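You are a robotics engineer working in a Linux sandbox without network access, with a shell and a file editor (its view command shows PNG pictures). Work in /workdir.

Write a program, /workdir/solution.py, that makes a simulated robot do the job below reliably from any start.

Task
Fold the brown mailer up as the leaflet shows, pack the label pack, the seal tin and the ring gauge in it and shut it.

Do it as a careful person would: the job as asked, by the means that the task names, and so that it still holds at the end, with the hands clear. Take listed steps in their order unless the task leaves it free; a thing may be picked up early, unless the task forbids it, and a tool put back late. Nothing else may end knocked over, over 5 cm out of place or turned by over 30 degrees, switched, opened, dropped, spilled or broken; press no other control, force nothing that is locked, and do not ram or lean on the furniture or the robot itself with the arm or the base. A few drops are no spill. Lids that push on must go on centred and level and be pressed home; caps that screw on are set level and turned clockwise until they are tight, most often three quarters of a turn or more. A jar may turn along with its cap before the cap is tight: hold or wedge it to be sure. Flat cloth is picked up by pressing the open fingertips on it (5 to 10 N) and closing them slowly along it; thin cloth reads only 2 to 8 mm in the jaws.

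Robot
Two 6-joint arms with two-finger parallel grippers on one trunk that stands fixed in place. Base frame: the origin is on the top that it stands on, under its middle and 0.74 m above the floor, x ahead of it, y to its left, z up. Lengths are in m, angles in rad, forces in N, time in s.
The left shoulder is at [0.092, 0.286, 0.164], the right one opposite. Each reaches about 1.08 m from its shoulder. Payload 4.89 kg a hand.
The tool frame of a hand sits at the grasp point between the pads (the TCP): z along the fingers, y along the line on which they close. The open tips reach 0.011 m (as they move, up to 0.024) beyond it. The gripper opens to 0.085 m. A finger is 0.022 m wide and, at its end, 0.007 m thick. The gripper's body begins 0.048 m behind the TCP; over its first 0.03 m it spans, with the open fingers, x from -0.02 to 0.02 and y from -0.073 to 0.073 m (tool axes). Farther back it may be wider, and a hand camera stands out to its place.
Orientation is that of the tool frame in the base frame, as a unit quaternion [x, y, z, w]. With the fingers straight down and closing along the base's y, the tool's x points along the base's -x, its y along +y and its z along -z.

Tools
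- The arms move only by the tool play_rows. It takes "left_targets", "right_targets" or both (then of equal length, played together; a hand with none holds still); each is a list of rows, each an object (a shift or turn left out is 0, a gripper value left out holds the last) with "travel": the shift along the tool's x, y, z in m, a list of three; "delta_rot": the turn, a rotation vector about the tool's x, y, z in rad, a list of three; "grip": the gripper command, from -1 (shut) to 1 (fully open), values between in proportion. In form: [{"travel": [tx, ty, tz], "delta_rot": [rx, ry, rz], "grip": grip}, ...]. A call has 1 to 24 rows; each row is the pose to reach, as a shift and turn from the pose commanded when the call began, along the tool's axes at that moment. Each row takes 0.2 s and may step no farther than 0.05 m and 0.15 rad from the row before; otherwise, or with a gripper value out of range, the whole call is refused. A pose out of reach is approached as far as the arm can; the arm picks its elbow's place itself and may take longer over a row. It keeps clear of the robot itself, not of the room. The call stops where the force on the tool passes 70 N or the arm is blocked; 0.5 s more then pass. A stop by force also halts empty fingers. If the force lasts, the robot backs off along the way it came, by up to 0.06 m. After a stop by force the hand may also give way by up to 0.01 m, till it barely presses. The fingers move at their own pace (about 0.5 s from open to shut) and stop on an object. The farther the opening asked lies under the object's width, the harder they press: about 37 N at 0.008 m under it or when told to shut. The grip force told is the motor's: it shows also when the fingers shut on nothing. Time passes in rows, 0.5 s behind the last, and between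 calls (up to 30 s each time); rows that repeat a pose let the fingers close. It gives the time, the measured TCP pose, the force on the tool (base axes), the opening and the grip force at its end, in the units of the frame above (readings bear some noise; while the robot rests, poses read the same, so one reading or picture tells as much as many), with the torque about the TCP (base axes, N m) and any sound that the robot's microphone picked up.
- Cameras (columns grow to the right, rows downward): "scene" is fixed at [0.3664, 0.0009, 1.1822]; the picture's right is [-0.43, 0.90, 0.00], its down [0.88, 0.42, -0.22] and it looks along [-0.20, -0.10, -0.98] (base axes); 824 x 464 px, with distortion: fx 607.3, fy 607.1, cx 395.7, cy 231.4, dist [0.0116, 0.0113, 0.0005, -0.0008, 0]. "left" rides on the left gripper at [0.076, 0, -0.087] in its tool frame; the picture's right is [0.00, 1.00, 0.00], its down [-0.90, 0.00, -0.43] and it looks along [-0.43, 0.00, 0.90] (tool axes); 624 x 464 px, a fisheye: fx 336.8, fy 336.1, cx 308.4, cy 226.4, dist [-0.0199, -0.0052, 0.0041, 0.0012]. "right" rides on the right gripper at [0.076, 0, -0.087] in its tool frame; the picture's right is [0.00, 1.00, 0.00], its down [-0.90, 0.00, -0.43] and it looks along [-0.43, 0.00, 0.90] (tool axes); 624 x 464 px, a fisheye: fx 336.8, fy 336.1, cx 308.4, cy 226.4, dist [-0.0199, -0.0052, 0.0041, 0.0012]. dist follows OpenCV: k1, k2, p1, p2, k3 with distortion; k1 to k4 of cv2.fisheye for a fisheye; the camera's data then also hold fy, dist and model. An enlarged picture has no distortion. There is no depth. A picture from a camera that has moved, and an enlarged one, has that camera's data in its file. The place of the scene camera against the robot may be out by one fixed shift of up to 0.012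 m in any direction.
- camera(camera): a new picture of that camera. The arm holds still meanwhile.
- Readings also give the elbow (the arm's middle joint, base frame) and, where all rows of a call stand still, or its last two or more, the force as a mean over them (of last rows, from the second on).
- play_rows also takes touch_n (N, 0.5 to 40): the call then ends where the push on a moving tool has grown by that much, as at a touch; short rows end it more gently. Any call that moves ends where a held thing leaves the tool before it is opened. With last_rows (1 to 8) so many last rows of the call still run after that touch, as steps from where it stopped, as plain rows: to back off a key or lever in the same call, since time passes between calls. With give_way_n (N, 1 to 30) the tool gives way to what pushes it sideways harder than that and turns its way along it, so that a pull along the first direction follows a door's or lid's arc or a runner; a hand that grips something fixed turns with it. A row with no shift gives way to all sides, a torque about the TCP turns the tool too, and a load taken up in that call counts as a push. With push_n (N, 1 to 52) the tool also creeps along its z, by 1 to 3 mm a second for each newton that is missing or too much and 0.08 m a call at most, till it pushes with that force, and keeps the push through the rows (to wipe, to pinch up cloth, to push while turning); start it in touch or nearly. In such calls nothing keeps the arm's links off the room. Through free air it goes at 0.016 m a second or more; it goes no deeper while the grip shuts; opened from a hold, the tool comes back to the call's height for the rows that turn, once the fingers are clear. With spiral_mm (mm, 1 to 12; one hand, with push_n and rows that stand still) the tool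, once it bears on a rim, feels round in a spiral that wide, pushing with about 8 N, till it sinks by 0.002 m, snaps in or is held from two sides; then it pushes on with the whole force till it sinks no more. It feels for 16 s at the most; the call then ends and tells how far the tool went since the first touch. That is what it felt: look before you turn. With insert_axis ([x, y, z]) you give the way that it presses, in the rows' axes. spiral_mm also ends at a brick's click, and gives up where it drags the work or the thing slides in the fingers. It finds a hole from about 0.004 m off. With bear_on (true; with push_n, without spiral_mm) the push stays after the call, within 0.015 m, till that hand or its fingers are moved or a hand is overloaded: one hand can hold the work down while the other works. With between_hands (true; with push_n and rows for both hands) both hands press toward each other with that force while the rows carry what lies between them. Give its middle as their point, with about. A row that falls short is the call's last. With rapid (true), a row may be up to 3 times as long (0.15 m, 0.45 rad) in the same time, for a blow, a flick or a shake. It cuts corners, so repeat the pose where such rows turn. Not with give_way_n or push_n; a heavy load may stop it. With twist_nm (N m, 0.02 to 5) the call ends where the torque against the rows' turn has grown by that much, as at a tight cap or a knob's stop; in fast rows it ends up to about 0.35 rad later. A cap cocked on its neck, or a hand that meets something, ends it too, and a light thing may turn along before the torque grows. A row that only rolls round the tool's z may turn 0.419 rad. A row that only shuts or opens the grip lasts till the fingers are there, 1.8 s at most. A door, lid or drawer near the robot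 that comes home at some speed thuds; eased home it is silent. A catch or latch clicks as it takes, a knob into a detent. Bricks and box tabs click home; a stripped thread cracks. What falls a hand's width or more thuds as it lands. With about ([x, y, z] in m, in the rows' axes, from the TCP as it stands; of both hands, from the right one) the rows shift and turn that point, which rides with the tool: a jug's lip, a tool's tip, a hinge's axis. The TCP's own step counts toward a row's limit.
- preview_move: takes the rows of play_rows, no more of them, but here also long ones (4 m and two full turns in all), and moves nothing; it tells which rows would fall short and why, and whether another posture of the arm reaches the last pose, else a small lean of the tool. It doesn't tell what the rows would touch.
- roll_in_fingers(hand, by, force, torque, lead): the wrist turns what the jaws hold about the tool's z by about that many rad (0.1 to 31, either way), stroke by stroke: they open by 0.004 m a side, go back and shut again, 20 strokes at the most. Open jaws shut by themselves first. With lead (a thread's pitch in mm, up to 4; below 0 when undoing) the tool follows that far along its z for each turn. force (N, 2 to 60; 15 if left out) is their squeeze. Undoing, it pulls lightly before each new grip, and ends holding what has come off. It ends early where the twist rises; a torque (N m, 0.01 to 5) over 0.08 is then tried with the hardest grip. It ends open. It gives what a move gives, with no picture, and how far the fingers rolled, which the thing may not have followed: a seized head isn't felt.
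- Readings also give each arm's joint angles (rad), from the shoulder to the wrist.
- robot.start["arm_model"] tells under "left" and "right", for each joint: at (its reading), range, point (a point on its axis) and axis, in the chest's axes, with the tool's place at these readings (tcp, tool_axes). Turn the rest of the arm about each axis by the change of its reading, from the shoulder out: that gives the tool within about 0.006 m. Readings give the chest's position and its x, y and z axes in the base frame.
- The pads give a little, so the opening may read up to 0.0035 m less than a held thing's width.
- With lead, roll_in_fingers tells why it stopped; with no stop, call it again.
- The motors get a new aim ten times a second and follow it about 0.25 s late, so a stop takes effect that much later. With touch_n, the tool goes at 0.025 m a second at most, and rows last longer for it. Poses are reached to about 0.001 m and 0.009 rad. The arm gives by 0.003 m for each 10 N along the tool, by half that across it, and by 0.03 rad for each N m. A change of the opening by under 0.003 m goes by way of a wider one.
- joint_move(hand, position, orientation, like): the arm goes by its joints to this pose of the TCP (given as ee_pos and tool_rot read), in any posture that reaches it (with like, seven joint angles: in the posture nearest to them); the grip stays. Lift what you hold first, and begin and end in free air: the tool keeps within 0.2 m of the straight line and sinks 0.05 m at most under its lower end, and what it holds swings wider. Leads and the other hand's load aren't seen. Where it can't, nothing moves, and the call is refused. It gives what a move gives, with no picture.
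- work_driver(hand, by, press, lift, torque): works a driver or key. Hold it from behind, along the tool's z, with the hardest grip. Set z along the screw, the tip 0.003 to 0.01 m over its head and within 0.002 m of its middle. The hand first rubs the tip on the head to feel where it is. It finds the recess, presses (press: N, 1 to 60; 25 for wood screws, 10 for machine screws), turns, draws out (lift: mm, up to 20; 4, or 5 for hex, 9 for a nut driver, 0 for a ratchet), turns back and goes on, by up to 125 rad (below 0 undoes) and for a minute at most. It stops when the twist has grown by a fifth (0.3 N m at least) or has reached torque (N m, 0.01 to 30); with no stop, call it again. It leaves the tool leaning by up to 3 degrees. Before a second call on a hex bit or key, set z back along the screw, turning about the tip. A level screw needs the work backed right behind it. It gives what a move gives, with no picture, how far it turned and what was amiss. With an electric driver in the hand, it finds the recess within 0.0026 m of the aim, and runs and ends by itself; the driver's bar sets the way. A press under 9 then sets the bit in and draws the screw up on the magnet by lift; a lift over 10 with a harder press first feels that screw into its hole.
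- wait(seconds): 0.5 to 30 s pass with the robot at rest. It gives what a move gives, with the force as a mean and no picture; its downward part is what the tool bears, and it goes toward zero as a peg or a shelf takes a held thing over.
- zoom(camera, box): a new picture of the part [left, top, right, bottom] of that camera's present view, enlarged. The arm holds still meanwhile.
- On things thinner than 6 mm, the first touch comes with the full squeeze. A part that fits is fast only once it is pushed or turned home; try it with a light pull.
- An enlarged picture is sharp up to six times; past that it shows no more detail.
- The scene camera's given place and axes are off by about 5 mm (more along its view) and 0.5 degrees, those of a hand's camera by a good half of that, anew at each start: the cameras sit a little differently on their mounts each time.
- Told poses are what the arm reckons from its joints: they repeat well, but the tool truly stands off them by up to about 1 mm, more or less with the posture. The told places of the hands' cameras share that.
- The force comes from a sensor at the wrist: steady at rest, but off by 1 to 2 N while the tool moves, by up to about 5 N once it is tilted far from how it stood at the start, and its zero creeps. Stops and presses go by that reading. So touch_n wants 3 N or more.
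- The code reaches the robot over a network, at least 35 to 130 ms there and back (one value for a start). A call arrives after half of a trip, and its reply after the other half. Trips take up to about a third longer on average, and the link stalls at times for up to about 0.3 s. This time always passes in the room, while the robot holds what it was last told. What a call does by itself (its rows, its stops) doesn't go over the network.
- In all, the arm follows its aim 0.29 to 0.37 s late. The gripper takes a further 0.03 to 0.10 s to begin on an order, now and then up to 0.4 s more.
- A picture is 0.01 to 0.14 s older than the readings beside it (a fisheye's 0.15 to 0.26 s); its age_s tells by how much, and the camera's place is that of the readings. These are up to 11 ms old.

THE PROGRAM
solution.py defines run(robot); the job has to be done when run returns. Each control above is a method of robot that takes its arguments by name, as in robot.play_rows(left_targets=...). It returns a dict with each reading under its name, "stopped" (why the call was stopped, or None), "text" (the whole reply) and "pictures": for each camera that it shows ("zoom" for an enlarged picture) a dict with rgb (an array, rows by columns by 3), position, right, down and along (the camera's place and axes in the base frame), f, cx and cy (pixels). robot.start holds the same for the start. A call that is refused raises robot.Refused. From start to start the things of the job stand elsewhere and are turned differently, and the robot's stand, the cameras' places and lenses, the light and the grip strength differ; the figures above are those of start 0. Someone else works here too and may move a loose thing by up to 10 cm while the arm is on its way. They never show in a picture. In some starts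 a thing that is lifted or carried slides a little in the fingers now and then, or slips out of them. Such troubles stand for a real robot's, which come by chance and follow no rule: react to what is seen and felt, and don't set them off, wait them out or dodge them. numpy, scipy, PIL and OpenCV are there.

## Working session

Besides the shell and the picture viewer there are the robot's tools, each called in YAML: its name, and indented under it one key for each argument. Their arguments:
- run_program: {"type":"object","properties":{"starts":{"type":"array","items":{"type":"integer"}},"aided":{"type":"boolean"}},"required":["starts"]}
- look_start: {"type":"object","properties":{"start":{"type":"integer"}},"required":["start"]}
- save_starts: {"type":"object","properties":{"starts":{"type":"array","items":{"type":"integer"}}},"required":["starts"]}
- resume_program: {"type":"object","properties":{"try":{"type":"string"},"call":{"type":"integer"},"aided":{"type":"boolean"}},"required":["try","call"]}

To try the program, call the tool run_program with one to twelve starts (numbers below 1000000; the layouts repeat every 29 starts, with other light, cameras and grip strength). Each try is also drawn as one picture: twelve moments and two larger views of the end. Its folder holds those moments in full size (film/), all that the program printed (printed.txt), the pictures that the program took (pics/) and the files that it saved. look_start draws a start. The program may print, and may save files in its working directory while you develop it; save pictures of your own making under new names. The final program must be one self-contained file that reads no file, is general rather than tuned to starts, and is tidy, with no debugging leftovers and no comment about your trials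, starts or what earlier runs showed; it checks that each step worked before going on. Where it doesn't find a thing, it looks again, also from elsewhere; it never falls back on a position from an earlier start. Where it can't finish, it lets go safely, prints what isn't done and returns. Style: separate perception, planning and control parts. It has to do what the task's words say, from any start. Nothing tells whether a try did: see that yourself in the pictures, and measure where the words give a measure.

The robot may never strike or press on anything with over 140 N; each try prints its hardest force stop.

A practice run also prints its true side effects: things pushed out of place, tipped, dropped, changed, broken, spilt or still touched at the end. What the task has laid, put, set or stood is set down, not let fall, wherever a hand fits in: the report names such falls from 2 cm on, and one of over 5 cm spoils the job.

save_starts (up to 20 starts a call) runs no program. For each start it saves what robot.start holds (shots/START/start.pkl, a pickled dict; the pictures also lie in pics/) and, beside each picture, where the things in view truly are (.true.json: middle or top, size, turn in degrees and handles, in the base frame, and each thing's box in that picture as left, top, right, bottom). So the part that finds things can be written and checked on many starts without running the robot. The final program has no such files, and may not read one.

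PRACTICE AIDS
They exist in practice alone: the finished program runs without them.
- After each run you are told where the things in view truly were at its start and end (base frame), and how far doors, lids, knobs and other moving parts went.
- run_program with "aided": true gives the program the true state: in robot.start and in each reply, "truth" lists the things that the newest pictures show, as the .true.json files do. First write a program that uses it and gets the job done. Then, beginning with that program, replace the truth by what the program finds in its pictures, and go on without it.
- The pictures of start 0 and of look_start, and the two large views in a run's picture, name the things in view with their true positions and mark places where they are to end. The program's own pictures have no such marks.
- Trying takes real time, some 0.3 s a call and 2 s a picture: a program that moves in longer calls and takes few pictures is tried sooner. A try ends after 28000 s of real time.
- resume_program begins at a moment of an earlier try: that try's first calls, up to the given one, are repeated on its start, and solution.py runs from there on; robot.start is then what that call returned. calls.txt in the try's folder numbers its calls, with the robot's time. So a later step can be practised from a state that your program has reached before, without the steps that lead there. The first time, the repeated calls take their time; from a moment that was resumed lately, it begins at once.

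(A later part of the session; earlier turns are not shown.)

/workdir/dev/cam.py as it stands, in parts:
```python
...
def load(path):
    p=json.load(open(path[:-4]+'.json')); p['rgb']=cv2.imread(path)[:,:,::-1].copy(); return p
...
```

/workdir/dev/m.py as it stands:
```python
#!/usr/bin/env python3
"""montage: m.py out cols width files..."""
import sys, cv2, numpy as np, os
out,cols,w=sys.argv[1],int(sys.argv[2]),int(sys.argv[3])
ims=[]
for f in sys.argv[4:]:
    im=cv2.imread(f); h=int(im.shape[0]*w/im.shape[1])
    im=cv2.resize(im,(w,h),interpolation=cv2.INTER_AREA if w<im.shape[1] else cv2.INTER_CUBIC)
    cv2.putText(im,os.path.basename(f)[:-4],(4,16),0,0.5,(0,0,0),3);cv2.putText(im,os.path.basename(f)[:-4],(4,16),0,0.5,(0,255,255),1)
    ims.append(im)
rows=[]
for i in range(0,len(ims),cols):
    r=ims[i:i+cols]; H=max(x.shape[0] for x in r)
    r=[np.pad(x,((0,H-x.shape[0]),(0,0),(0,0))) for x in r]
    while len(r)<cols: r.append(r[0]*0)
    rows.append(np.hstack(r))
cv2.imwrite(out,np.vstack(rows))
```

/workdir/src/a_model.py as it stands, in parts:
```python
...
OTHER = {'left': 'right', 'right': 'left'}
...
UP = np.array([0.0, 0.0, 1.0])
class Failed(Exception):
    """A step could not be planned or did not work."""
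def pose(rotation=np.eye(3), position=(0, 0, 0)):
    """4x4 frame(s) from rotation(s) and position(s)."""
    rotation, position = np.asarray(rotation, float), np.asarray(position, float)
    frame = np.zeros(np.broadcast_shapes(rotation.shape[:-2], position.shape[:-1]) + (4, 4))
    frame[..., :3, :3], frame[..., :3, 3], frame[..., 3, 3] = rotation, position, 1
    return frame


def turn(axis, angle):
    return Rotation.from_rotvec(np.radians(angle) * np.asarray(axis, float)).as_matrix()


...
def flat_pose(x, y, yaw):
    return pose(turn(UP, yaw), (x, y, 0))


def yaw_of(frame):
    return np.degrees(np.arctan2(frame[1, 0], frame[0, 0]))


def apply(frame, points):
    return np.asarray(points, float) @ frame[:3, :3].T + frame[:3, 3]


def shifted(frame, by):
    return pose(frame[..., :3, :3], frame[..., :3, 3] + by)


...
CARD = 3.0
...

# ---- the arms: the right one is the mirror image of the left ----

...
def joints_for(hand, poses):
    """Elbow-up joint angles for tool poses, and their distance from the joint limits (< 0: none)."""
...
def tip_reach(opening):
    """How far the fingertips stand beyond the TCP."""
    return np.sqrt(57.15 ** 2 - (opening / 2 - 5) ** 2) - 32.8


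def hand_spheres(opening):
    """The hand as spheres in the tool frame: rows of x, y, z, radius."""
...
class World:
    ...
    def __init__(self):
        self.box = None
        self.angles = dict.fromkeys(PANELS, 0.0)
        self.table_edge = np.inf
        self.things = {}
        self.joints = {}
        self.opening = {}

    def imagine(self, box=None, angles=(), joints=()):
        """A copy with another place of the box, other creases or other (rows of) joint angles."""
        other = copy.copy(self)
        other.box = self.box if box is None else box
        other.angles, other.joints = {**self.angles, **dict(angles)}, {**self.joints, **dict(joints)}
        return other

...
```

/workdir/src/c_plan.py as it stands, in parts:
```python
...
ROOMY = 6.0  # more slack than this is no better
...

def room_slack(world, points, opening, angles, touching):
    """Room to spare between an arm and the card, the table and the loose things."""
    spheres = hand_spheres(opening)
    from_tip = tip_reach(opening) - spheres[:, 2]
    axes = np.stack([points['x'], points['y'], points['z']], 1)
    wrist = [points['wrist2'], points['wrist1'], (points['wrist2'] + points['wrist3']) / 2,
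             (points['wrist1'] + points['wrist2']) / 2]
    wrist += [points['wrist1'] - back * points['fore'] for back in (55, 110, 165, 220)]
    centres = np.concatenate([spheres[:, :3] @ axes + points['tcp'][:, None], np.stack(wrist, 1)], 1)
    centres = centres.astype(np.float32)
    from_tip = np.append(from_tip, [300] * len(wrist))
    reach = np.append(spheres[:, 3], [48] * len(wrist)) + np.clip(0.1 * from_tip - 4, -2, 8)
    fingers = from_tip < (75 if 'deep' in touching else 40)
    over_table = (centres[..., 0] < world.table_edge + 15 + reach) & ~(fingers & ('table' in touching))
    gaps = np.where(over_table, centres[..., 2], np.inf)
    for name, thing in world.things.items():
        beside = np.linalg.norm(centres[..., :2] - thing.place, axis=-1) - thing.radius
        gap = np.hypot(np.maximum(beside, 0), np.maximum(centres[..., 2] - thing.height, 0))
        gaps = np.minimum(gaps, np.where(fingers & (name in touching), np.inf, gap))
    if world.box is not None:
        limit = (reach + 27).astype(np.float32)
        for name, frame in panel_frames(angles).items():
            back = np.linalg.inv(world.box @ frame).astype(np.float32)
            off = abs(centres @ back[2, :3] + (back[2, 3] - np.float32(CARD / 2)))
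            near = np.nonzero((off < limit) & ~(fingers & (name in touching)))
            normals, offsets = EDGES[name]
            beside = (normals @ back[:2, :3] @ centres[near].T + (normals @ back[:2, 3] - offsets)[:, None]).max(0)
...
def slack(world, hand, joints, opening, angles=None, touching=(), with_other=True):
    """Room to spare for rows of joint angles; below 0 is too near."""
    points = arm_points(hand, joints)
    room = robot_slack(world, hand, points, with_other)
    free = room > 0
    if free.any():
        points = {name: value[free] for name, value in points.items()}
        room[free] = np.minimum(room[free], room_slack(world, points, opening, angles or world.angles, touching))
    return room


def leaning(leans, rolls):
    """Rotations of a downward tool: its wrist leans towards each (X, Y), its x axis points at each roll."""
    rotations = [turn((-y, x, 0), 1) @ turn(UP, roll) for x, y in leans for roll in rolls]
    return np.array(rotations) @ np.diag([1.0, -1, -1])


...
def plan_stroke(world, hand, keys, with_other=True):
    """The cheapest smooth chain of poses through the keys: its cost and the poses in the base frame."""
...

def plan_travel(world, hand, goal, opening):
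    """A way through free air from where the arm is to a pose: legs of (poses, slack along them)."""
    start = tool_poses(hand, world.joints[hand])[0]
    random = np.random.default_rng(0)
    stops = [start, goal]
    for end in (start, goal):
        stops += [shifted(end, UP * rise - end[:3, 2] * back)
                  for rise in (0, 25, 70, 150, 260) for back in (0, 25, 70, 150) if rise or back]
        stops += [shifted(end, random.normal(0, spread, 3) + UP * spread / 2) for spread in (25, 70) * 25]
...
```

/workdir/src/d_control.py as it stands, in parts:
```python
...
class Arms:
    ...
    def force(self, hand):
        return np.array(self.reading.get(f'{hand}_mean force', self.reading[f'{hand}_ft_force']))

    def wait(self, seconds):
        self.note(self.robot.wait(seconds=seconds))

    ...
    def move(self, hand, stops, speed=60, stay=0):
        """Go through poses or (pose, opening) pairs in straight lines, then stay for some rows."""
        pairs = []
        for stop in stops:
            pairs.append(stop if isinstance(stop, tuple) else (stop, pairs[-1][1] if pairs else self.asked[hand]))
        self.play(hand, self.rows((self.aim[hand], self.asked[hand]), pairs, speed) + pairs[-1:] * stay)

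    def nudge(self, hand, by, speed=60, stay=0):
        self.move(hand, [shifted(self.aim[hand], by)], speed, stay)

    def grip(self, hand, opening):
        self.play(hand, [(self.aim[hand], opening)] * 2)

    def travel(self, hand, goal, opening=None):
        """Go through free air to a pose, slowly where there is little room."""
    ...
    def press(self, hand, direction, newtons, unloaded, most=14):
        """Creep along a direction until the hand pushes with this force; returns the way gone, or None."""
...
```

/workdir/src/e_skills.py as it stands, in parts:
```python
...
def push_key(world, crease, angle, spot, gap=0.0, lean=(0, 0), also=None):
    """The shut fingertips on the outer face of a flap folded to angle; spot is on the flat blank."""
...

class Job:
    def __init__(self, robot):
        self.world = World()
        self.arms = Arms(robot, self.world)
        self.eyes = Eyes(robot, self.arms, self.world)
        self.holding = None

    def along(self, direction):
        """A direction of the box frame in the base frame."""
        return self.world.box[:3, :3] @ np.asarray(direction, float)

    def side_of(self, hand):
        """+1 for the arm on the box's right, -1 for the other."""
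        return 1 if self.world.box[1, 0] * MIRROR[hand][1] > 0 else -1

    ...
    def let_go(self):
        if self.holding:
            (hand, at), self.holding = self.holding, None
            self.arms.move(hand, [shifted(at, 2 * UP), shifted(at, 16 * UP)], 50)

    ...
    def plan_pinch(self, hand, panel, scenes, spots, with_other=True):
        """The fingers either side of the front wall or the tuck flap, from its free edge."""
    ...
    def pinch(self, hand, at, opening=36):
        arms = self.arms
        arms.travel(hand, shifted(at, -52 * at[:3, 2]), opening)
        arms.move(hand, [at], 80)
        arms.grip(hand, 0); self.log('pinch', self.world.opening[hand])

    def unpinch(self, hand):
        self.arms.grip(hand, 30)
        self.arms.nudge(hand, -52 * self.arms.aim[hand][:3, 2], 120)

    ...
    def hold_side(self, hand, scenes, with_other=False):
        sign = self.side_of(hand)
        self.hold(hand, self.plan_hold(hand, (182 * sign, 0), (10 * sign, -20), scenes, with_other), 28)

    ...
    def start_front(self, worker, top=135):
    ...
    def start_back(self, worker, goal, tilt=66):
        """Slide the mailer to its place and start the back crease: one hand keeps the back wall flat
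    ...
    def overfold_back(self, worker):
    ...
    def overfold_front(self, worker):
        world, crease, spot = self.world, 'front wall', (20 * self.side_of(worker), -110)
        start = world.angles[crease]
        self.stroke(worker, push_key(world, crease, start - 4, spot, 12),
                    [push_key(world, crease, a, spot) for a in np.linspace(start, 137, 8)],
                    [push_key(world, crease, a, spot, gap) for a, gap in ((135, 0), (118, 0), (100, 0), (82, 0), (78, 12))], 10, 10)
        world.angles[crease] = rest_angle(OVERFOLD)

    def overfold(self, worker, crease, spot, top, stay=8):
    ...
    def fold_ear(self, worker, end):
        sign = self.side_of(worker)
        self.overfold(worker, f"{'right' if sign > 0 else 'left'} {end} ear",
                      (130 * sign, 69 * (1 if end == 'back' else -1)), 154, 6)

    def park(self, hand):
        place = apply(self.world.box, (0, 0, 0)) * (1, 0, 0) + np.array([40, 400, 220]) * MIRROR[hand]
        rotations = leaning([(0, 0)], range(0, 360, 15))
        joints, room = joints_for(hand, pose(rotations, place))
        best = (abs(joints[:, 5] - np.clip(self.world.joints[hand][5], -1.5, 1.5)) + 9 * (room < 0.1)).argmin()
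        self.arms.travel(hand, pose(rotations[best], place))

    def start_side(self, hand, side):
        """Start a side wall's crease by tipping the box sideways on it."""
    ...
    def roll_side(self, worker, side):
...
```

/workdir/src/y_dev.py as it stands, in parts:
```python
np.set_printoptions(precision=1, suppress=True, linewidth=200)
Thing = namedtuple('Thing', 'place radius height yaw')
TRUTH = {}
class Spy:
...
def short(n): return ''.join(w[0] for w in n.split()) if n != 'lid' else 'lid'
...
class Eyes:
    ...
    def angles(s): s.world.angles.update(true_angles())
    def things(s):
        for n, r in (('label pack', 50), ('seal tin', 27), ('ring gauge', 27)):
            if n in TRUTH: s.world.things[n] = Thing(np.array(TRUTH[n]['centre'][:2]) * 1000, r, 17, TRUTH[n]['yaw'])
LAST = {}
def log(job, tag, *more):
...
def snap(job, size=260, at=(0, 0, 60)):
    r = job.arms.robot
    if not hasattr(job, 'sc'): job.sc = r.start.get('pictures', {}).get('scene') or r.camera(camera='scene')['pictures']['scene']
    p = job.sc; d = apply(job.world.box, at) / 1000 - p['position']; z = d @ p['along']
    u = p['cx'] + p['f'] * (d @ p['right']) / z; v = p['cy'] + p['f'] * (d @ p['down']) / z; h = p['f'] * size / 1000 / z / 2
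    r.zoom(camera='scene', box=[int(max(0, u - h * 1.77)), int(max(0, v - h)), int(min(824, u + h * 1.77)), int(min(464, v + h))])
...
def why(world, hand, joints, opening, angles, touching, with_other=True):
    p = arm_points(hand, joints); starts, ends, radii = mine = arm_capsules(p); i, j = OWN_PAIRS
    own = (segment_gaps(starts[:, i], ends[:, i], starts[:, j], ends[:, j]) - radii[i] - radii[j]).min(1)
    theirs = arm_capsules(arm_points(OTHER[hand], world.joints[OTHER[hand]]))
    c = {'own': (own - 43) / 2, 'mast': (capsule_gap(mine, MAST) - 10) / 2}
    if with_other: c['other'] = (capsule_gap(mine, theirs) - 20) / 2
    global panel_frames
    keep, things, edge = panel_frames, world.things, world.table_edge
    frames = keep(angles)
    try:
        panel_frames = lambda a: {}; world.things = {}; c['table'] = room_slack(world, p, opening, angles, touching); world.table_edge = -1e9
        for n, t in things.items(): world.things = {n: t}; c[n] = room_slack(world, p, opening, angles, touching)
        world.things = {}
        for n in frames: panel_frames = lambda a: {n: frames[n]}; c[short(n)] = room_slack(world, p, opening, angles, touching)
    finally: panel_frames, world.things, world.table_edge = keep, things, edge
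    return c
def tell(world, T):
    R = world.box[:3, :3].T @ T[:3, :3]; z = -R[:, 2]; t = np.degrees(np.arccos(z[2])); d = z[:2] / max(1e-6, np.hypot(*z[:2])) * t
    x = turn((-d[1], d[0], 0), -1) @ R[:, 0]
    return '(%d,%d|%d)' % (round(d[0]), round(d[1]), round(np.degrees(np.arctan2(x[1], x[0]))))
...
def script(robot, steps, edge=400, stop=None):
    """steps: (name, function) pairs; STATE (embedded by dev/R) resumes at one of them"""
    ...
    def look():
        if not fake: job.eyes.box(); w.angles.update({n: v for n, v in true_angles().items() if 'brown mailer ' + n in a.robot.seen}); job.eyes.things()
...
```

```bash
cd /workdir && dev/m.py /tmp/a.png 2 800 runs/033_start6/film/11_397s.png runs/033_start6/pics/198_zoom.png start0/pics/000_scene.png start0/pics/000_left.png; ls shots/6/pics; python3 -c "
import json;d=json.load(open('shots/6/pics/000_scene.true.json'))
for t in d['things']: print(t)
print([k for k in d])"
```

```text
000_left.json
000_left.png
000_left.true.json
000_right.json
000_right.png
000_right.true.json
000_scene.json
000_scene.png
000_scene.true.json
{'name': 'brown mailer', 'centre': [0.318, -0.011, 0.002], 'size': [0.186, 0.113, 0.003], 'yaw': 90.0, 'tilt': 0, 'foot_top_z': [0.0, 0.003], 'box': [327, 285, 432, 332]}
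{'name': 'label pack', 'centre': [0.184, -0.286, 0.008], 'size': [0.085, 0.052, 0.016], 'yaw': 92.0, 'tilt': 0, 'foot_top_z': [0.0, 0.016], 'box': [192, 321, 252, 355]}
{'name': 'brown mailer inside', 'top': [0.314, -0.011, 0.003], 'size': [0.142, 0.086], 'yaw': 90.0}
{'name': 'seal tin', 'centre': [0.226, 0.336, 0.008], 'size': [0.052, 0.052, 0.016], 'yaw': 178.0, 'tilt': 0, 'foot_top_z': [0.0, 0.016], 'box': [426, 241, 448, 255]}
{'name': 'ring gauge', 'centre': [0.229, 0.253, 0.008], 'size': [0.053, 0.053, 0.016], 'yaw': -176.0, 'tilt': 0, 'foot_top_z': [0.0, 0.016], 'box': [407, 251, 431, 265]}
{'name': 'brown mailer left front ear', 'centre': [0.406, -0.127, 0.002], 'handles': [[0.402, -0.146, 0.002]], 'moves': 'turns', 'axis': [-1.0, 0.01, 0.0], 'pivot': [0.408, -0.102, 0.002], 'now': -0.0, 'shut_open': [90.0, 0.0], 'box': [359, 331, 405, 351]}
{'name': 'brown mailer front wall', 'centre': [0.408, -0.012, 0.002], 'moves': 'turns', 'axis': [-0.01, -1.0, 0.0], 'pivot': [0.375, -0.011, 0.002], 'now': -0.0, 'shut_open': [90.0, 0.0], 'box': [375, 298, 460, 342]}
{'name': 'brown mailer left wall top', 'centre': [0.317, -0.175, 0.002], 'moves': 'turns', 'axis': [-1.0, 0.01, 0.0], 'pivot': [0.317, -0.171, 0.002], 'now': 0.0, 'shut_open': [90.0, 0.0], 'box': [301, 328, 348, 347]}
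{'name': 'brown mailer left outer wall', 'centre': [0.317, -0.138, 0.002], 'moves': 'turns', 'axis': [-1.0, 0.01, 0.0], 'pivot': [0.318, -0.104, 0.002], 'now': -0.0, 'shut_open': [90.0, 0.0], 'box': [301, 315, 374, 347]}
{'name': 'brown mailer left inner wall', 'centre': [0.317, -0.211, 0.002], 'handles': [[0.317, -0.236, 0.002]], 'moves': 'turns', 'axis': [-1.0, 0.01, 0.0], 'pivot': [0.317, -0.178, 0.002], 'now': 0.0, 'shut_open': [90.0, 0.0], 'box': [274, 330, 346, 363]}
{'name': 'brown mailer right front ear', 'centre': [0.408, 0.103, 0.002], 'handles': [[0.404, 0.123, 0.002]], 'moves': 'turns', 'axis': [1.0, -0.01, 0.0], 'pivot': [0.41, 0.078, 0.002], 'now': -0.0, 'shut_open': [90.0, 0.0], 'box': [432, 290, 466, 306]}
{'name': 'brown mailer right inner wall', 'centre': [0.32, 0.189, 0.002], 'handles': [[0.32, 0.214, 0.002]], 'moves': 'turns', 'axis': [1.0, -0.01, 0.0], 'pivot': [0.319, 0.156, 0.002], 'now': 0.0, 'shut_open': [90.0, 0.0], 'box': [409, 267, 465, 287]}
{'name': 'brown mailer left back ear', 'centre': [0.229, -0.126, 0.002], 'handles': [[0.233, -0.145, 0.002]], 'moves': 'turns', 'axis': [-1.0, 0.01, 0.0], 'pivot': [0.227, -0.1, 0.002], 'now': 0.0, 'shut_open': [90.0, 0.0], 'box': [290, 306, 327, 325]}
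{'name': 'brown mailer right wall top', 'centre': [0.319, 0.153, 0.002], 'moves': 'turns', 'axis': [1.0, -0.01, 0.0], 'pivot': [0.319, 0.149, 0.002], 'now': 0.0, 'shut_open': [90.0, 0.0], 'box': [407, 275, 450, 287]}
{'name': 'brown mailer right outer wall', 'centre': [0.319, 0.116, 0.002], 'moves': 'turns', 'axis': [1.0, -0.01, 0.0], 'pivot': [0.319, 0.082, 0.002], 'now': -0.0, 'shut_open': [90.0, 0.0], 'box': [387, 275, 450, 298]}
{'name': 'brown mailer back wall', 'centre': [0.228, -0.01, 0.002], 'moves': 'turns', 'axis': [0.01, 1.0, 0.0], 'pivot': [0.262, -0.011, 0.002], 'now': -0.0, 'shut_open': [90.0, 0.0], 'box': [302, 278, 385, 315]}
['time_s', 'things']
```

View /tmp/a.png

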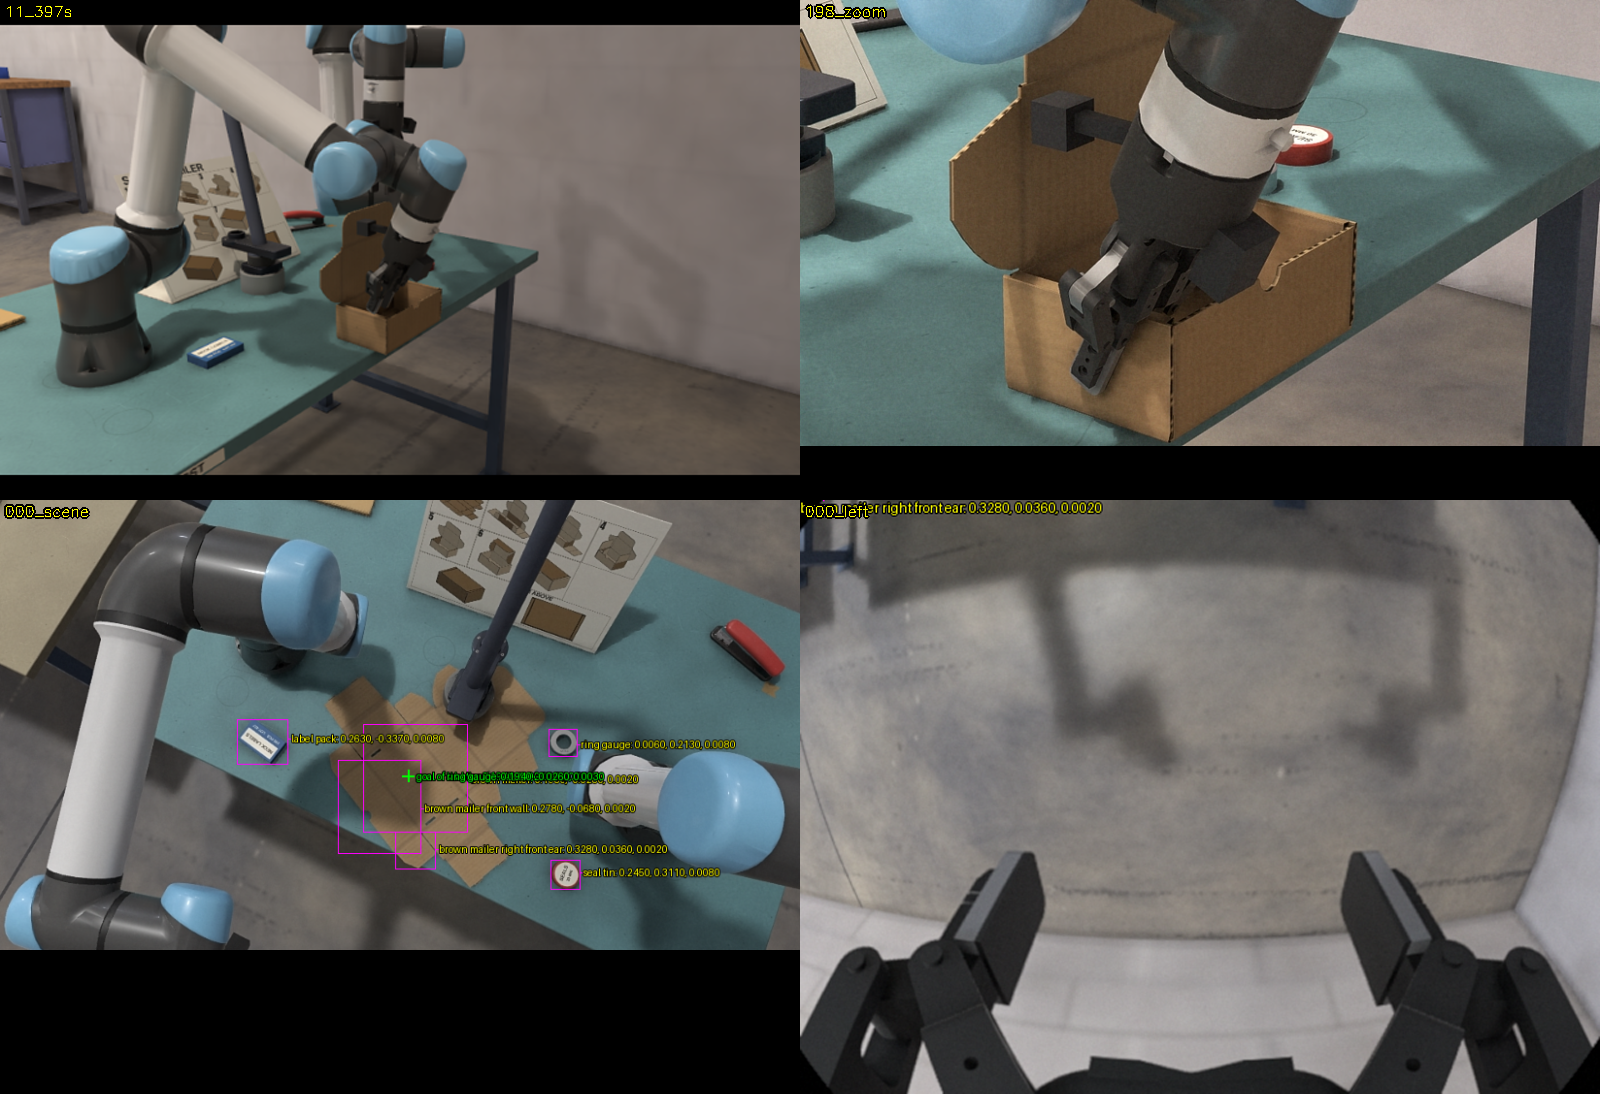

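```bash
cd /workdir && python3 - <<'E'
import re
def sub(f,a,b,n=1):
    s=open(f).read(); assert s.count(a)>=1,(f,a); open(f,'w').write(s.replace(a,b) if n==0 else s.replace(a,b,n))
sub('src/a_model.py','''# ---- the arms: the right one''','''# ---- the things to pack ----

SIZES = {'seal tin': (52, 52), 'label pack': (85, 52), 'ring gauge': (53, 53)}
THING_HEIGHT = 16.0


def thing_spheres(name):
    """A thing as spheres in its own frame, which lies under its middle with x along its length."""
    length, width = SIZES[name]
    if length == width:
        rim = np.exp(1j * np.radians(np.arange(0, 360, 30))) * (width / 2 - 7)
        spots = zip(rim.real, rim.imag)
    else:
        spots = itertools.product(np.linspace(-1, 1, 7) * (length / 2 - 7), np.linspace(-1, 1, 4) * (width / 2 - 7))
    return np.array([(x, y, THING_HEIGHT / 2, THING_HEIGHT / 2) for x, y in spots])


# ---- the arms: the right one''')
sub('src/a_model.py','''        self.things = {}
''','''        self.things = {}
        self.loads = {}
''')
sub('src/c_plan.py','def room_slack(world, points, opening, angles, touching):','def room_slack(world, hand, points, opening, angles, touching):')
sub('src/c_plan.py','''    spheres = hand_spheres(opening)
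''','''    spheres = np.vstack([hand_spheres(opening), world.loads.get(hand, np.zeros((0, 4)))])
''')
sub('src/c_plan.py','''        beside = np.linalg.norm(centres[..., :2] - thing.place, axis=-1) - thing.radius
        gap = np.hypot(np.maximum(beside, 0), np.maximum(centres[..., 2] - thing.height, 0))
''','''        length, width = SIZES[name]
        off = (centres[..., :2] - thing[:2, 3]) @ thing[:2, :2]
        beside = (np.linalg.norm(off, axis=-1) - width / 2 if length == width
                  else (abs(off) - (length / 2, width / 2)).max(-1))
        gap = np.hypot(np.maximum(beside, 0), np.maximum(centres[..., 2] - thing[2, 3] - THING_HEIGHT, 0))
''')
sub('src/c_plan.py','room_slack(world, points, opening, angles or world.angles, touching))','room_slack(world, hand, points, opening, angles or world.angles, touching))')
sub('src/c_plan.py','''def plan_travel(''','''def pose_costs(world, hand, poses, opening, touching=(), with_other=True):
    """For each pose, a cost that grows as room gets scarce; infinite where there is none."""
    joints, room = joints_for(hand, poses)
    spare = np.full(len(joints), -1.0)
    if (room > 0.04).any():
        spare[room > 0.04] = slack(world, hand, joints[room > 0.04], opening, None, touching, with_other)
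    cost = 100 * np.clip(0.25 - room, 0, None) ** 2 + 0.3 * np.clip(ROOMY - spare, 0, None) ** 2
    return np.where(spare > 0, cost, np.inf)


def plan_travel(''')
sub('src/y_dev.py',"Thing = namedtuple('Thing', 'place radius height yaw')\n",'')
sub('src/y_dev.py','''        for n, r in (('label pack', 50), ('seal tin', 27), ('ring gauge', 27)):
            if n in TRUTH: s.world.things[n] = Thing(np.array(TRUTH[n]['centre'][:2]) * 1000, r, 17, TRUTH[n]['yaw'])''','''        for n in SIZES:
            if n in TRUTH: s.world.things[n] = pose(turn(UP, TRUTH[n]['yaw']), np.array(TRUTH[n]['centre']) * 1000 - (0, 0, 8))''')
sub('src/y_dev.py','room_slack(world, p,','room_slack(world, hand, p,',0)
sub('src/e_skills.py','''class Job:''','''def grasp_pose(name, lean, flip):
    """The tool in a thing's frame: across its width, the wrist leaning along its length."""
    rotation = leaning([(lean, 0)], (flip,))[0]
    height = 5 + 11 * abs(rotation[2, 0])
    return pose(rotation, UP * (height - 5 * rotation[2, 2]) - (tip_reach(SIZES[name][1]) - 5) * rotation[:, 2])


def plan_carry(world, hand, name, targets):
    """The cheapest grasp that suits both where a thing lies and one of the targets (its frames there).
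    Returns the cost and the tool's poses for picking and for placing."""
    length, width = SIZES[name]
    lying = world.things[name] @ pose([turn(UP, yaw) for yaw in range(0, 360, 15 if length == width else 180)])
    best = (np.inf, None, None)
    for lean, flip in itertools.product(range(0, 41, 5), (0, 180)):
        grasp = grasp_pose(name, lean, flip)
        picks, places = lying @ grasp, targets @ grasp
        cost = sum(pose_costs(world, hand, shifted(picks, rise * UP), 82, ('table', name), False) for rise in (0, 40))
        more = sum(pose_costs(world, hand, shifted(places, rise * UP - 0.3 * rise * places[:, :3, 2]), width + 6,
                              ('table', 'floor', *SIZES), False) for rise in (0, 25, 55))
        swing = ((joints_for(hand, picks)[0][:, None] - joints_for(hand, places)[0]) ** 2).sum(-1)
        total = cost[:, None] + more + 0.2 * swing + lean / 20
        i, j = np.unravel_index(total.argmin(), total.shape)
        best = min(best, (total[i, j], picks[i], places[j], grasp), key=lambda plan: plan[0])
    if np.isinf(best[0]):
        raise Failed(f'the {hand} hand cannot carry the {name}')
    return best


class Job:''')
open('src/e_skills.py','a').write('''
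    def pack(self, hand, name, spot, pushed_to=None):
        world, arms = self.world, self.arms
        width = SIZES[name][1]
        targets = world.box @ pose([turn(UP, 90), turn(UP, 270)], (*spot, CARD))
        _, pick, place, grasp = plan_carry(world, hand, name, targets); print('  grasp', tell(world, pick), tell(world, place), round(_, 1))
        arms.travel(hand, shifted(pick, 40 * UP), 82)
        unloaded = arms.force(hand)
        arms.move(hand, [pick], 60, stay=1)
        arms.grip(hand, 0); self.log('grip', world.opening[hand])
        arms.nudge(hand, 30 * UP, 80, stay=4); self.log('lifted', arms.force(hand) - unloaded)
        del world.things[name]
        load = thing_spheres(name)
        world.loads[hand] = np.column_stack([apply(np.linalg.inv(grasp), load[:, :3]), load[:, 3]])

        def above(rise):
            return shifted(place, rise * UP - 0.3 * rise * place[:3, 2])
        arms.travel(hand, above(62))
        arms.move(hand, [above(25), shifted(place, 8 * UP)], 60)
        arms.move(hand, [shifted(place, 0.5 * UP)], 15, stay=2); self.log('down')
        arms.grip(hand, width + 6)
        del world.loads[hand]
        world.things[name] = place @ np.linalg.inv(grasp)
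        arms.move(hand, [shifted(place, 22 * UP)], 50); self.log('free')
        if pushed_to is not None:
            way = self.along((np.sign(pushed_to), 0, 0))
            shut = shifted(place, 4 * place[:3, 2] * -1 - UP)
            behind = shifted(shut, -way * (width / 2 + 17))
            end = shifted(shut, way * (abs(pushed_to - spot[0]) - width / 2 - 12))
            arms.grip(hand, 0)
            arms.move(hand, [shifted(behind, 22 * UP), behind], 60)
            arms.move(hand, [end], 30, stay=1); self.log('pushed')
            arms.move(hand, [shifted(end, -5 * way), shifted(end, -5 * way + 22 * UP)], 60)
        arms.nudge(hand, 50 * UP - 25 * place[:3, 2], 100)

    def fold_wing(self, worker):
        world, holder, sign = self.world, OTHER[worker], self.side_of(worker)
        crease = f"{'right' if sign > 0 else 'left'} lid wing"
        self.overfold(worker, crease, (126 * sign, 186), 152, 8)

    def hold_tuck(self, hand, scenes=(), spots=(30, 45)):
        poses = self.plan_pinch(hand, 'tuck flap', [self.world, *scenes], spots, False)
        self.pinch(hand, poses[0], 60)
        return poses

    def fold_tuck(self, hand, poses):
        self.arms.move(hand, poses[1:], 60)
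        self.arms.wait(8); self.log('tucked'); snap(self, 320, (0, 0, 110))
        self.arms.move(hand, poses[-2:-5:-1], 60)
        self.world.angles['tuck flap'] = 60
        self.unpinch(hand); self.log('rest')

    def shut(self, presser):
        world, arms, guide = self.world, self.arms, OTHER[presser]
        sign, start = self.side_of(presser), world.angles['lid']

        def on_lid(angle, gap=0.0, y=212, tuck=None):
            return push_key(world, 'lid', angle, (25 * sign, y), gap, (25 * sign, 15), tuck and {'tuck flap': tuck})
        keys = [on_lid(start - 3, 14)._replace(touching=())] + [on_lid(a) for a in np.linspace(start, 52, 6)]
        more = [on_lid(a, 0, 212, tuck) for a, tuck in ((58, 115), (65, 105), (75, 96), (83, 92), (91, 90))]
        poses = plan_stroke(world, presser, keys + more, with_other=False)[1]
        arms.travel(presser, poses[0], 0)
        arms.move(presser, poses[1:len(keys)], 55, stay=1); self.log('half')
        world.angles['lid'] = 52
        rest = world.angles['tuck flap']

        def on_tuck(angle, gap=0.0):
            return push_key(world, 'tuck flap', angle, (-25 * sign, 277), gap, (-15 * sign, -45))
        swept = world.imagine(joints={presser: joints_for(presser, np.array(poses[len(keys) - 1:len(keys) + 2]))[0]})
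        guides = plan_stroke(swept, guide, [on_tuck(rest - 5, 14)._replace(touching=())] + [on_tuck(a) for a in np.linspace(rest, 116, 6)])[1]
        arms.travel(guide, guides[0], 0)
        arms.move(guide, guides[1:], 45, stay=1); self.log('guided'); snap(self, 260)
        arms.move(presser, poses[len(keys):len(keys) + 2], 30, stay=1); self.log('entered'); snap(self, 260)
        arms.nudge(guide, self.along((-30 * sign, -80, 30)), 80); self.log('away')
        for at in poses[len(keys) + 2:]:
            arms.move(presser, [at], 30, stay=2); self.log('closing')
        arms.nudge(presser, -3 * UP, 10, stay=2); self.log('home')
        arms.wait(15); self.log('held')
        arms.nudge(presser, 40 * UP, 40, stay=2); self.log('off')
        arms.wait(20); self.log('later'); snap(self, 260)
''')
E
cat > dev/r1.py <<'E'
def where(j):
    j.look(); print('  at', {short(n): (np.round(apply(np.linalg.inv(j.world.box), T[:3, 3])), round(yaw_of(T) - yaw_of(j.world.box))) for n, T in j.world.things.items()})
def wing2(j):
    w = j.world
    j.tp = j.hold_tuck('right', [w.imagine(angles={'tuck flap': a}) for a in np.linspace(0, 108, 9)[1:]])
    j.fold_wing('left'); j.look(); j.park('left'); j.fold_tuck('right', j.tp); j.look()
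def run(robot):
    script(robot, [
        ('front', lambda j: (j.start_front('right'), j.look())),
        ('back', lambda j: j.start_back('right', flat_pose(362, -11, 90))),
        ('overback', lambda j: (j.overfold_back('right'), j.look())),
        ('overfront', lambda j: (j.overfold_front('right'), j.look())),
        ('ears1', lambda j: (j.fold_ear('right', 'back'), j.look(), j.fold_ear('right', 'front'), j.look())),
        ('ears2', lambda j: (j.let_go(), j.hold_side('right', [j.world]), j.fold_ear('left', 'front'), j.look(), j.fold_ear('left', 'back'), j.look(), j.let_go(), j.look(), snap(j))),
        ('tip1', lambda j: (j.park('left'), j.start_side('right', 'right'), j.look())),
        ('roll1', lambda j: (j.roll_side('left', 'right'), j.look())),
        ('tip2', lambda j: (j.park('right'), j.start_side('left', 'left'), j.look())),
        ('roll2', lambda j: (j.roll_side('right', 'left'), j.look())),
        ('pack1', lambda j: (j.park('right'), j.pack('left', 'seal tin', (20, 25), 52), where(j))),
        ('pack2', lambda j: (j.park('left'), j.pack('right', 'label pack', (-21, 3), -51), where(j))),
        ('pack3', lambda j: (j.park('right'), j.pack('left', 'ring gauge', (20, -20)), where(j), snap(j))),
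        ('wing1', lambda j: (j.hold_tuck('left'), j.fold_wing('right'), j.look(), j.unpinch('left'), j.park('left'))),
        ('wing2', wing2),
        ('shut', lambda j: j.shut('left')),
    ], stop=None)
E
dev/R 033 roll2 dev/r1.py; dev/F 6 2>&1 | tail -40
```

```text
call 139
==  roll2 139
  plan right 16.6 (-15,-5|90) (-10,-5|90) (-5,-5|90) (0,-5|90) (0,-10|90) (0,-15|90) (0,-20|90) (0,-25|90)
  fixed left tuck flap 0.1 (0,-2|0) [ 40.  52. 207.]
==  pack1 161
FAILED the left hand cannot carry the seal tin
cpu 0.7
```

```bash
cd /workdir && cat >> src/y_dev.py <<'E'
_plan_carry = plan_carry
def plan_carry(world, hand, name, targets):
    try: return _plan_carry(world, hand, name, targets)
    except Failed:
        if globals().get('WHY'):
            print({short(k): round(v) for k, v in world.angles.items()})
            for lean, flip in itertools.product(range(0, 41, 10), (0, 180)):
                g = grasp_pose(name, lean, flip); lying = world.things[name] @ pose([turn(UP, yaw) for yaw in range(0, 360, 15)])
                n = np.isfinite(pose_costs(world, hand, lying @ g, 82, ('table', name), False)).sum()
                for T in targets @ g:
                    q, room = joints_for(hand, T); w = why(world, hand, q, SIZES[name][1] + 6, world.angles, ('table', 'floor', *SIZES), False)
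                    print('   ', lean, flip, 'picks', n, tell(world, T), round(room[0], 2), {k: round(float(v[0]), 1) for k, v in w.items() if v[0] < 3})
        raise
E
dev/R 033 roll2 dev/r1.py; dev/F 6 2>&1 | tail -40
```

```text
call 139
==  roll2 139
  plan right 16.6 (-15,-5|90) (-10,-5|90) (-5,-5|90) (0,-5|90) (0,-10|90) (0,-15|90) (0,-20|90) (0,-25|90)
  fixed left tuck flap 0.1 (0,-2|0) [ 40.  52. 207.]
==  pack1 161
{'f': 0, 'fw': 89, 'bw': 91, 'lid': 0, 'tf': 0, 'lfe': 90, 'lbe': 88, 'llw': 1, 'low': 90, 'lwt': 90, 'liw': 90, 'rfe': 90, 'rbe': 90, 'rlw': 1, 'row': 90, 'rwt': 81, 'riw': 98}
    0 0 picks 0 (0,0|90) 0.73 {'lid': -20.7, 'tf': -22.8, 'rwt': 0.6, 'riw': 0.6}
    0 0 picks 0 (0,0|-90) 0.61 {'lid': -20.7, 'tf': -22.8, 'rwt': 0.6, 'riw': 0.6}
    0 180 picks 0 (0,0|-90) 0.61 {'lid': -20.7, 'tf': -22.8, 'rwt': 0.6, 'riw': 0.6}
    0 180 picks 0 (0,0|90) 0.73 {'lid': -20.7, 'tf': -22.8, 'rwt': 0.6, 'riw': 0.6}
    10 0 picks 0 (0,10|90) 0.65 {'bw': -2.1, 'lid': -47.6, 'tf': -47.6, 'rlw': -7.4, 'rwt': 0.5, 'riw': 0.5}
    10 0 picks 0 (0,-10|-90) 0.54 {'lid': -18.1, 'tf': -8.9, 'rwt': 0.5, 'riw': 0.5}
    10 180 picks 0 (0,10|-90) 0.65 {'bw': -2.1, 'lid': -47.6, 'tf': -47.6, 'rlw': -7.4, 'rwt': 0.5, 'riw': 0.5}
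    10 180 picks 0 (0,-10|90) 0.74 {'lid': -24.1, 'tf': -8.9, 'rwt': 0.5, 'riw': 0.5}
    20 0 picks 5 (0,20|90) 0.59 {'bw': -10.0, 'lid': -31.6, 'tf': -19.1, 'rlw': -10.7, 'rwt': -0.5, 'riw': -0.5}
    20 0 picks 5 (0,-20|-90) 0.47 {'lid': 2.7, 'rwt': -0.5, 'riw': -0.5}
    20 180 picks 4 (0,20|-90) 0.59 {'bw': -10.0, 'lid': -31.6, 'tf': -19.1, 'rlw': -10.7, 'rwt': -0.5, 'riw': -0.5}
    20 180 picks 4 (0,-20|90) 0.73 {'lid': -18.7, 'rwt': -0.5, 'riw': -0.5}
    30 0 picks 7 (0,30|90) 0.54 {'bw': -8.9, 'lid': -23.0, 'tf': -4.3, 'rlw': -8.3, 'rwt': -1.1, 'riw': 0.4}
    30 0 picks 7 (0,-30|-90) 0.4 {'rwt': -1.1, 'riw': -1.1}
    30 180 picks 8 (0,30|-90) 0.54 {'bw': -8.9, 'lid': -17.5, 'tf': 0.4, 'rlw': -8.3, 'rwt': -1.1, 'riw': 0.4}
    30 180 picks 8 (0,-30|90) 0.72 {'fw': 1.5, 'lid': -8.1, 'rwt': -1.1, 'riw': -1.1}
    40 0 picks 9 (0,40|90) 0.51 {'bw': -7.3, 'lid': -14.1, 'rbe': 2.8, 'rlw': -4.1, 'rwt': -1.0, 'riw': 2.5}
    40 0 picks 9 (0,-40|-90) 0.32 {'rfe': 2.2, 'row': 2.9, 'rwt': -3.6, 'riw': -3.6}
    40 180 picks 10 (0,40|-90) 0.51 {'bw': -7.3, 'lid': -10.5, 'tf': 2.4, 'rbe': 2.8, 'rlw': -4.1, 'rwt': -1.0, 'riw': 2.5}
    40 180 picks 10 (0,-40|90) 0.7 {'fw': -4.1, 'rfe': 2.2, 'row': 2.9, 'rwt': -3.6, 'riw': -3.6}
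FAILED the left hand cannot carry the seal tin
cpu 0.9
```

```bash
cd /workdir && python3 - <<'E'
s=open('src/e_skills.py').read()
a=s.index("    def pack(self"); b=s.index("    def fold_wing(")
s=s[:a]+'''    def pack(self, hand, name, layer):
        world, arms = self.world, self.arms
        width = SIZES[name][1]
        targets = world.box @ pose([turn(UP, 90), turn(UP, 270)], (0, 3, CARD + layer * THING_HEIGHT))
        _, pick, place, grasp = plan_carry(world, hand, name, targets); print('  grasp', tell(world, pick), tell(world, place), round(_, 1))
        arms.travel(hand, shifted(pick, 40 * UP), 82)
        unloaded = arms.force(hand)
        arms.move(hand, [pick], 60, stay=1)
        arms.grip(hand, 0); self.log('grip', world.opening[hand])
        arms.nudge(hand, 30 * UP, 80, stay=4); self.log('lifted', arms.force(hand) - unloaded)
        del world.things[name]
        load = thing_spheres(name)
        world.loads[hand] = np.column_stack([apply(np.linalg.inv(grasp), load[:, :3]), load[:, 3]])

        def above(rise):
            return shifted(place, rise * UP - 0.3 * rise * place[:3, 2])
        arms.travel(hand, above(55))
        arms.move(hand, [above(25), shifted(place, 8 * UP)], 60, stay=2)
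        unloaded = arms.force(hand)
        arms.move(hand, [shifted(place, 1.0 * UP)], 12, stay=2); self.log('down')
        self.log('felt', arms.press(hand, -UP, 2.5, unloaded))
        arms.grip(hand, width + 12)
        del world.loads[hand]
        world.things[name] = place @ np.linalg.inv(grasp)
        arms.move(hand, [shifted(place, 15 * UP), above(60)], 70); self.log('free')

'''+s[b:]
s=s.replace("width + 6,\n","width + 12,\n")
open('src/e_skills.py','w').write(s)
s=open('src/a_model.py').read()
s=s.replace("{'seal tin': (52, 52), 'label pack': (85, 52), 'ring gauge': (53, 53)}","{'label pack': (85, 52), 'seal tin': (52, 52), 'ring gauge': (53, 53)}")
open('src/a_model.py','w').write(s)
s=open('dev/r1.py').read()
a=s.index("        ('pack1'"); b=s.index("        ('wing1'")
s=s[:a]+'''        ('pack1', lambda j: (j.park('left'), j.pack('right', 'label pack', 0), where(j))),
        ('pack2', lambda j: (j.park('right'), j.pack('left', 'seal tin', 1), where(j))),
        ('pack3', lambda j: (j.pack('left', 'ring gauge', 2), where(j), snap(j))),
'''+s[b:]
open('dev/r1.py','w').write(s)
E
dev/R 033 roll2 dev/r1.py; dev/F 6 2>&1 | tail -40
```

```text
call 139
==  roll2 139
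  plan right 16.6 (-15,-5|90) (-10,-5|90) (-5,-5|90) (0,-5|90) (0,-10|90) (0,-15|90) (0,-20|90) (0,-25|90)
  fixed left tuck flap 0.1 (0,-2|0) [ 40.  52. 207.]
==  pack1 161
  grasp (30,1|-178) (0,-30|90) 5.5
  at {'st': (array([346., 142.,   0.]), 88), 'rg': (array([263., 139.,   0.]), -266), 'lp': (array([0., 3., 3.]), -90)}
==  pack2 172
  grasp (-1,-30|88) (0,-30|90) 1.9
  at {'rg': (array([263., 139.,   0.]), -266), 'lp': (array([0., 3., 3.]), -90), 'st': (array([ 0.,  3., 19.]), -90)}
==  pack3 182
  grasp (7,-19|-71) (0,-20|-90) 1.4
  at {'lp': (array([0., 3., 3.]), -90), 'st': (array([ 0.,  3., 19.]), -90), 'rg': (array([ 0.,  3., 35.]), -90)}
==  wing1 193
  fixed left tuck flap 0.9 (0,-2|0) [ 45.  52. 207.]
  plan right 20.6 (-20,10|60) (-20,0|60) (-20,-10|60)
==  wing2 205
  fixed right tuck flap 0.8 (-10,-2|0) [-45.  52. 207.]
  plan left 21.6 (20,10|120) (20,0|120) (20,-10|120)
==  shut 220
  plan left 2.7 (20,20|105)
  plan right 1.0 (-10,-50|60)
cpu 27.4
```

resume_program:
  try: "runs/033_start6"
  call: 139
  aided: true

```text
start 6: the program ran to its end; ended at 700 s after 141 calls; force stops 0; side effects: sample mailer flap is still touched; picture: runs/034_start6/film.png
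truly, at the start (base frame, m): brown mailer middle [0.318, -0.011, 0.002], turned 90.0 degrees; label pack middle [0.184, -0.286, 0.008], turned 92.0 degrees; brown mailer inside top [0.314, -0.011, 0.003], turned 90.0 degrees; seal tin middle [0.226, 0.336, 0.008], turned 178.0 degrees; ring gauge middle [0.229, 0.253, 0.008], turned -176.0 degrees; brown mailer left front ear middle [0.406, -0.127, 0.002], turned to -0.0 degrees (shut 90.0, open 0.0); brown mailer front wall middle [0.408, -0.012, 0.002], turned to -0.0 degrees (shut 90.0, open 0.0); brown mailer left wall top middle [0.317, -0.175, 0.002], turned to 0.0 degrees (shut 90.0, open 0.0); brown mailer left outer wall middle [0.317, -0.138, 0.002], turned to -0.0 degrees (shut 90.0, open 0.0); brown mailer left inner wall middle [0.317, -0.211, 0.002], turned to 0.0 degrees (shut 90.0, open 0.0); brown mailer right front ear middle [0.408, 0.103, 0.002], turned to -0.0 degrees (shut 90.0, open 0.0); brown mailer right inner wall middle [0.32, 0.189, 0.002], turned to 0.0 degrees (shut 90.0, open 0.0); brown mailer left back ear middle [0.229, -0.126, 0.002], turned to 0.0 degrees (shut 90.0, open 0.0); brown mailer right wall top middle [0.319, 0.153, 0.002], turned to 0.0 degrees (shut 90.0, open 0.0); brown mailer right outer wall middle [0.319, 0.116, 0.002], turned to -0.0 degrees (shut 90.0, open 0.0); brown mailer back wall middle [0.228, -0.01, 0.002], turned to -0.0 degrees (shut 90.0, open 0.0)
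truly, at the end (base frame, m): brown mailer middle [0.435, 0.139, 0.121], turned 109.0 degrees; label pack middle [0.212, -0.309, 0.008], turned 99.0 degrees; brown mailer inside top [0.432, 0.137, 0.121], turned 109.0 degrees; seal tin middle [0.418, 0.102, 0.069], turned -100.0 degrees; ring gauge middle [0.28, 0.221, 0.008], turned -173.0 degrees; brown mailer tuck flap middle [0.472, -0.044, 0.188], turned to 45.8 degrees (shut 90.0, open 0.0); brown mailer lid middle [0.425, 0.014, 0.162], turned to 1.5 degrees (shut 90.0, open 0.0); brown mailer back wall middle [0.394, 0.091, 0.132], turned to 91.0 degrees (shut 90.0, open 0.0); brown mailer left lid wing middle [0.457, -0.003, 0.085], turned to 90.3 degrees (shut 90.0, open 0.0); brown mailer left wall top middle [0.467, 0.051, 0.059], turned to 80.3 degrees (shut 90.0, open 0.0); brown mailer left inner wall middle [0.457, 0.081, 0.052], turned to 99.0 degrees (shut 90.0, open 0.0); brown mailer right lid wing middle [0.438, 0.049, 0.239], turned to 90.1 degrees (shut 90.0, open 0.0); brown mailer left outer wall middle [0.457, 0.08, 0.044], turned to 89.7 degrees (shut 90.0, open 0.0); brown mailer right back ear middle [0.406, 0.13, 0.217], turned to 89.5 degrees (shut 90.0, open 0.0); brown mailer right wall top middle [0.447, 0.109, 0.229], turned to 81.4 degrees (shut 90.0, open 0.0); brown mailer right inner wall middle [0.437, 0.136, 0.214], turned to 97.9 degrees (shut 90.0, open 0.0)
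truly, parts that move: brown mailer left front ear turns from 90 (shut) to 0 (open) degrees: -0 at the start, -0 to 90.3 on the way, 89.5 at the end; brown mailer front wall turns from 90 (shut) to 0 (open) degrees: -0 at the start, -0 to 89.4 on the way, 89.3 at the end; brown mailer left wall top turns from 90 (shut) to 0 (open) degrees: 0 at the start, -0.6 to 99.2 on the way, 80.3 at the end; brown mailer left outer wall turns from 90 (shut) to 0 (open) degrees: -0 at the start, -0 to 90.4 on the way, 89.7 at the end; brown mailer left inner wall turns from 90 (shut) to 0 (open) degrees: 0 at the start, 0 to 110 on the way, 99 at the end; brown mailer right front ear turns from 90 (shut) to 0 (open) degrees: -0 at the start, -0 to 92.8 on the way, 89.5 at the end; brown mailer right inner wall turns from 90 (shut) to 0 (open) degrees: 0 at the start, 0 to 105.4 on the way, 97.9 at the end; brown mailer left back ear turns from 90 (shut) to 0 (open) degrees: 0 at the start, 0 to 90 on the way, 89.5 at the end
 
==  pack1 163
  grasp (30,1|-178) (0,-30|90) 5.3
28 415s grip 20.8 F [0,0,0] [0,-1,19] 
29 417s lifted [ 0.3 -0.3  0.2] t F [0,0,0] [0,0,0] 
33 429s down F [0,0,0] [-1,0,-1] 
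38 435s felt 4.560714285714286 F [0,0,-1] [-1,0,3] 
40 439s free F [0,0,0] [0,0,0] 
  at {'st': (array([345., 142.,   0.]), 88), 'rg': (array([262., 139.,   0.]), -266), 'lp': (array([-300.,  156.,    0.]), 9)}
==  pack2 179
  grasp (-1,-30|88) (0,-30|90) 1.9
44 448s grip 51.5 F [1,0,0] [0,0,0] 
45 450s lifted [-0.5 -0.  -0.1] F [0,0,0] [0,0,0] 
48 457s down F [0,0,0] [-1,0,0] 
66 480s felt None F [0,0,0] [0,1,0] 
68 484s free F [0,0,0] [-1,1,0] 
  at {'rg': (array([262., 139.,   0.]), -266), 'lp': (array([-300.,  156.,    0.]), 9), 'st': (array([0., 2., 3.]), 90)}
==  pack3 207
  grasp (7,-19|-71) (0,-20|-90) 1.4
72 495s grip 51.2 F [0,0,1] [0,1,0] 
73 497s lifted [-0.3 -0.2 -1.6] t F [0,0,-1] [0,1,0] 
  # 74 play_rows stopped in row 8 (left hand): the held thing left the tool; the commanded pose is now the measured one
77 506s down F [0,0,1] [-1,1,-1] 
94 527s felt None F [0,0,0] [0,1,-1] 
96 530s free F [0,0,0] [0,1,0] 
  at {'lp': (array([-300.,  156.,    0.]), 9), 'st': (array([0., 2., 3.]), 90), 'rg': (array([230.,  88.,   0.]), -263)}
==  wing1 236
101 539s pinch 2.9 F [0,0,0] [0,1,0] 
105 565s over F [1,1,0] [-2,0,-1] tf=2 llw=154 lwt=79 liw=101 box [ 1 -3  2] 0 0
106 567s rest F [0,0,-1] [0,1,0] llw=91
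==  wing2 248
112 580s pinch 3.1 F [0,0,0] [0,1,0] 
116 606s over F [0,-1,0] [-1,2,0] rlw=152
117 608s rest F [-1,0,1] [-1,1,0] rlw=90
120 623s tucked F [0,0,0] [-3,-2,1] lid=15 tf=89 box [ 0 39  5] 0 3
124 627s rest F [0,0,0] [-2,-2,-1] lid=4 tf=52 box [ 0 19  2] 0 0
==  shut 263
126 640s half F [0,1,0] [-2,-2,-1]  box [  1 -44   3] -12 12
  # 129 play_rows heard: click, click
129 652s guided F [-1,6,-3] [-1,-7,2] lid=1 tf=72 lwt=80 liw=99 box [167 -90 103] 22 71
131 653s entered F [0,9,4] [-2,-9,-1] tf=82 box [ 150 -126  107] 10 73
133 655s away F [0,1,0] [-2,-1,-1] tf=46 box [148 -87 121] 19 70
134 657s closing F [0,1,0] [-2,-1,-1]  box [147 -87 121] 19 70
135 658s closing F [0,1,0] [-2,-1,-1]  box [147 -87 121] 19 70
136 660s closing F [0,1,0] [-2,-1,-1]  box [147 -87 121] 19 70
137 661s home F [0,1,0] [-2,-1,-1]  box [147 -87 121] 19 70
138 677s held F [0,1,0] [-2,0,-1]  box [147 -87 121] 19 70
139 679s off F [0,1,0] [-2,-1,-1]  box [147 -86 121] 19 70
140 700s later F [0,1,0] [-2,-1,-1]  box [147 -86 121] 19 70
141 700s end F [0,1,0] [-2,-1,-1]  box [147 -86 121] 19 70
```

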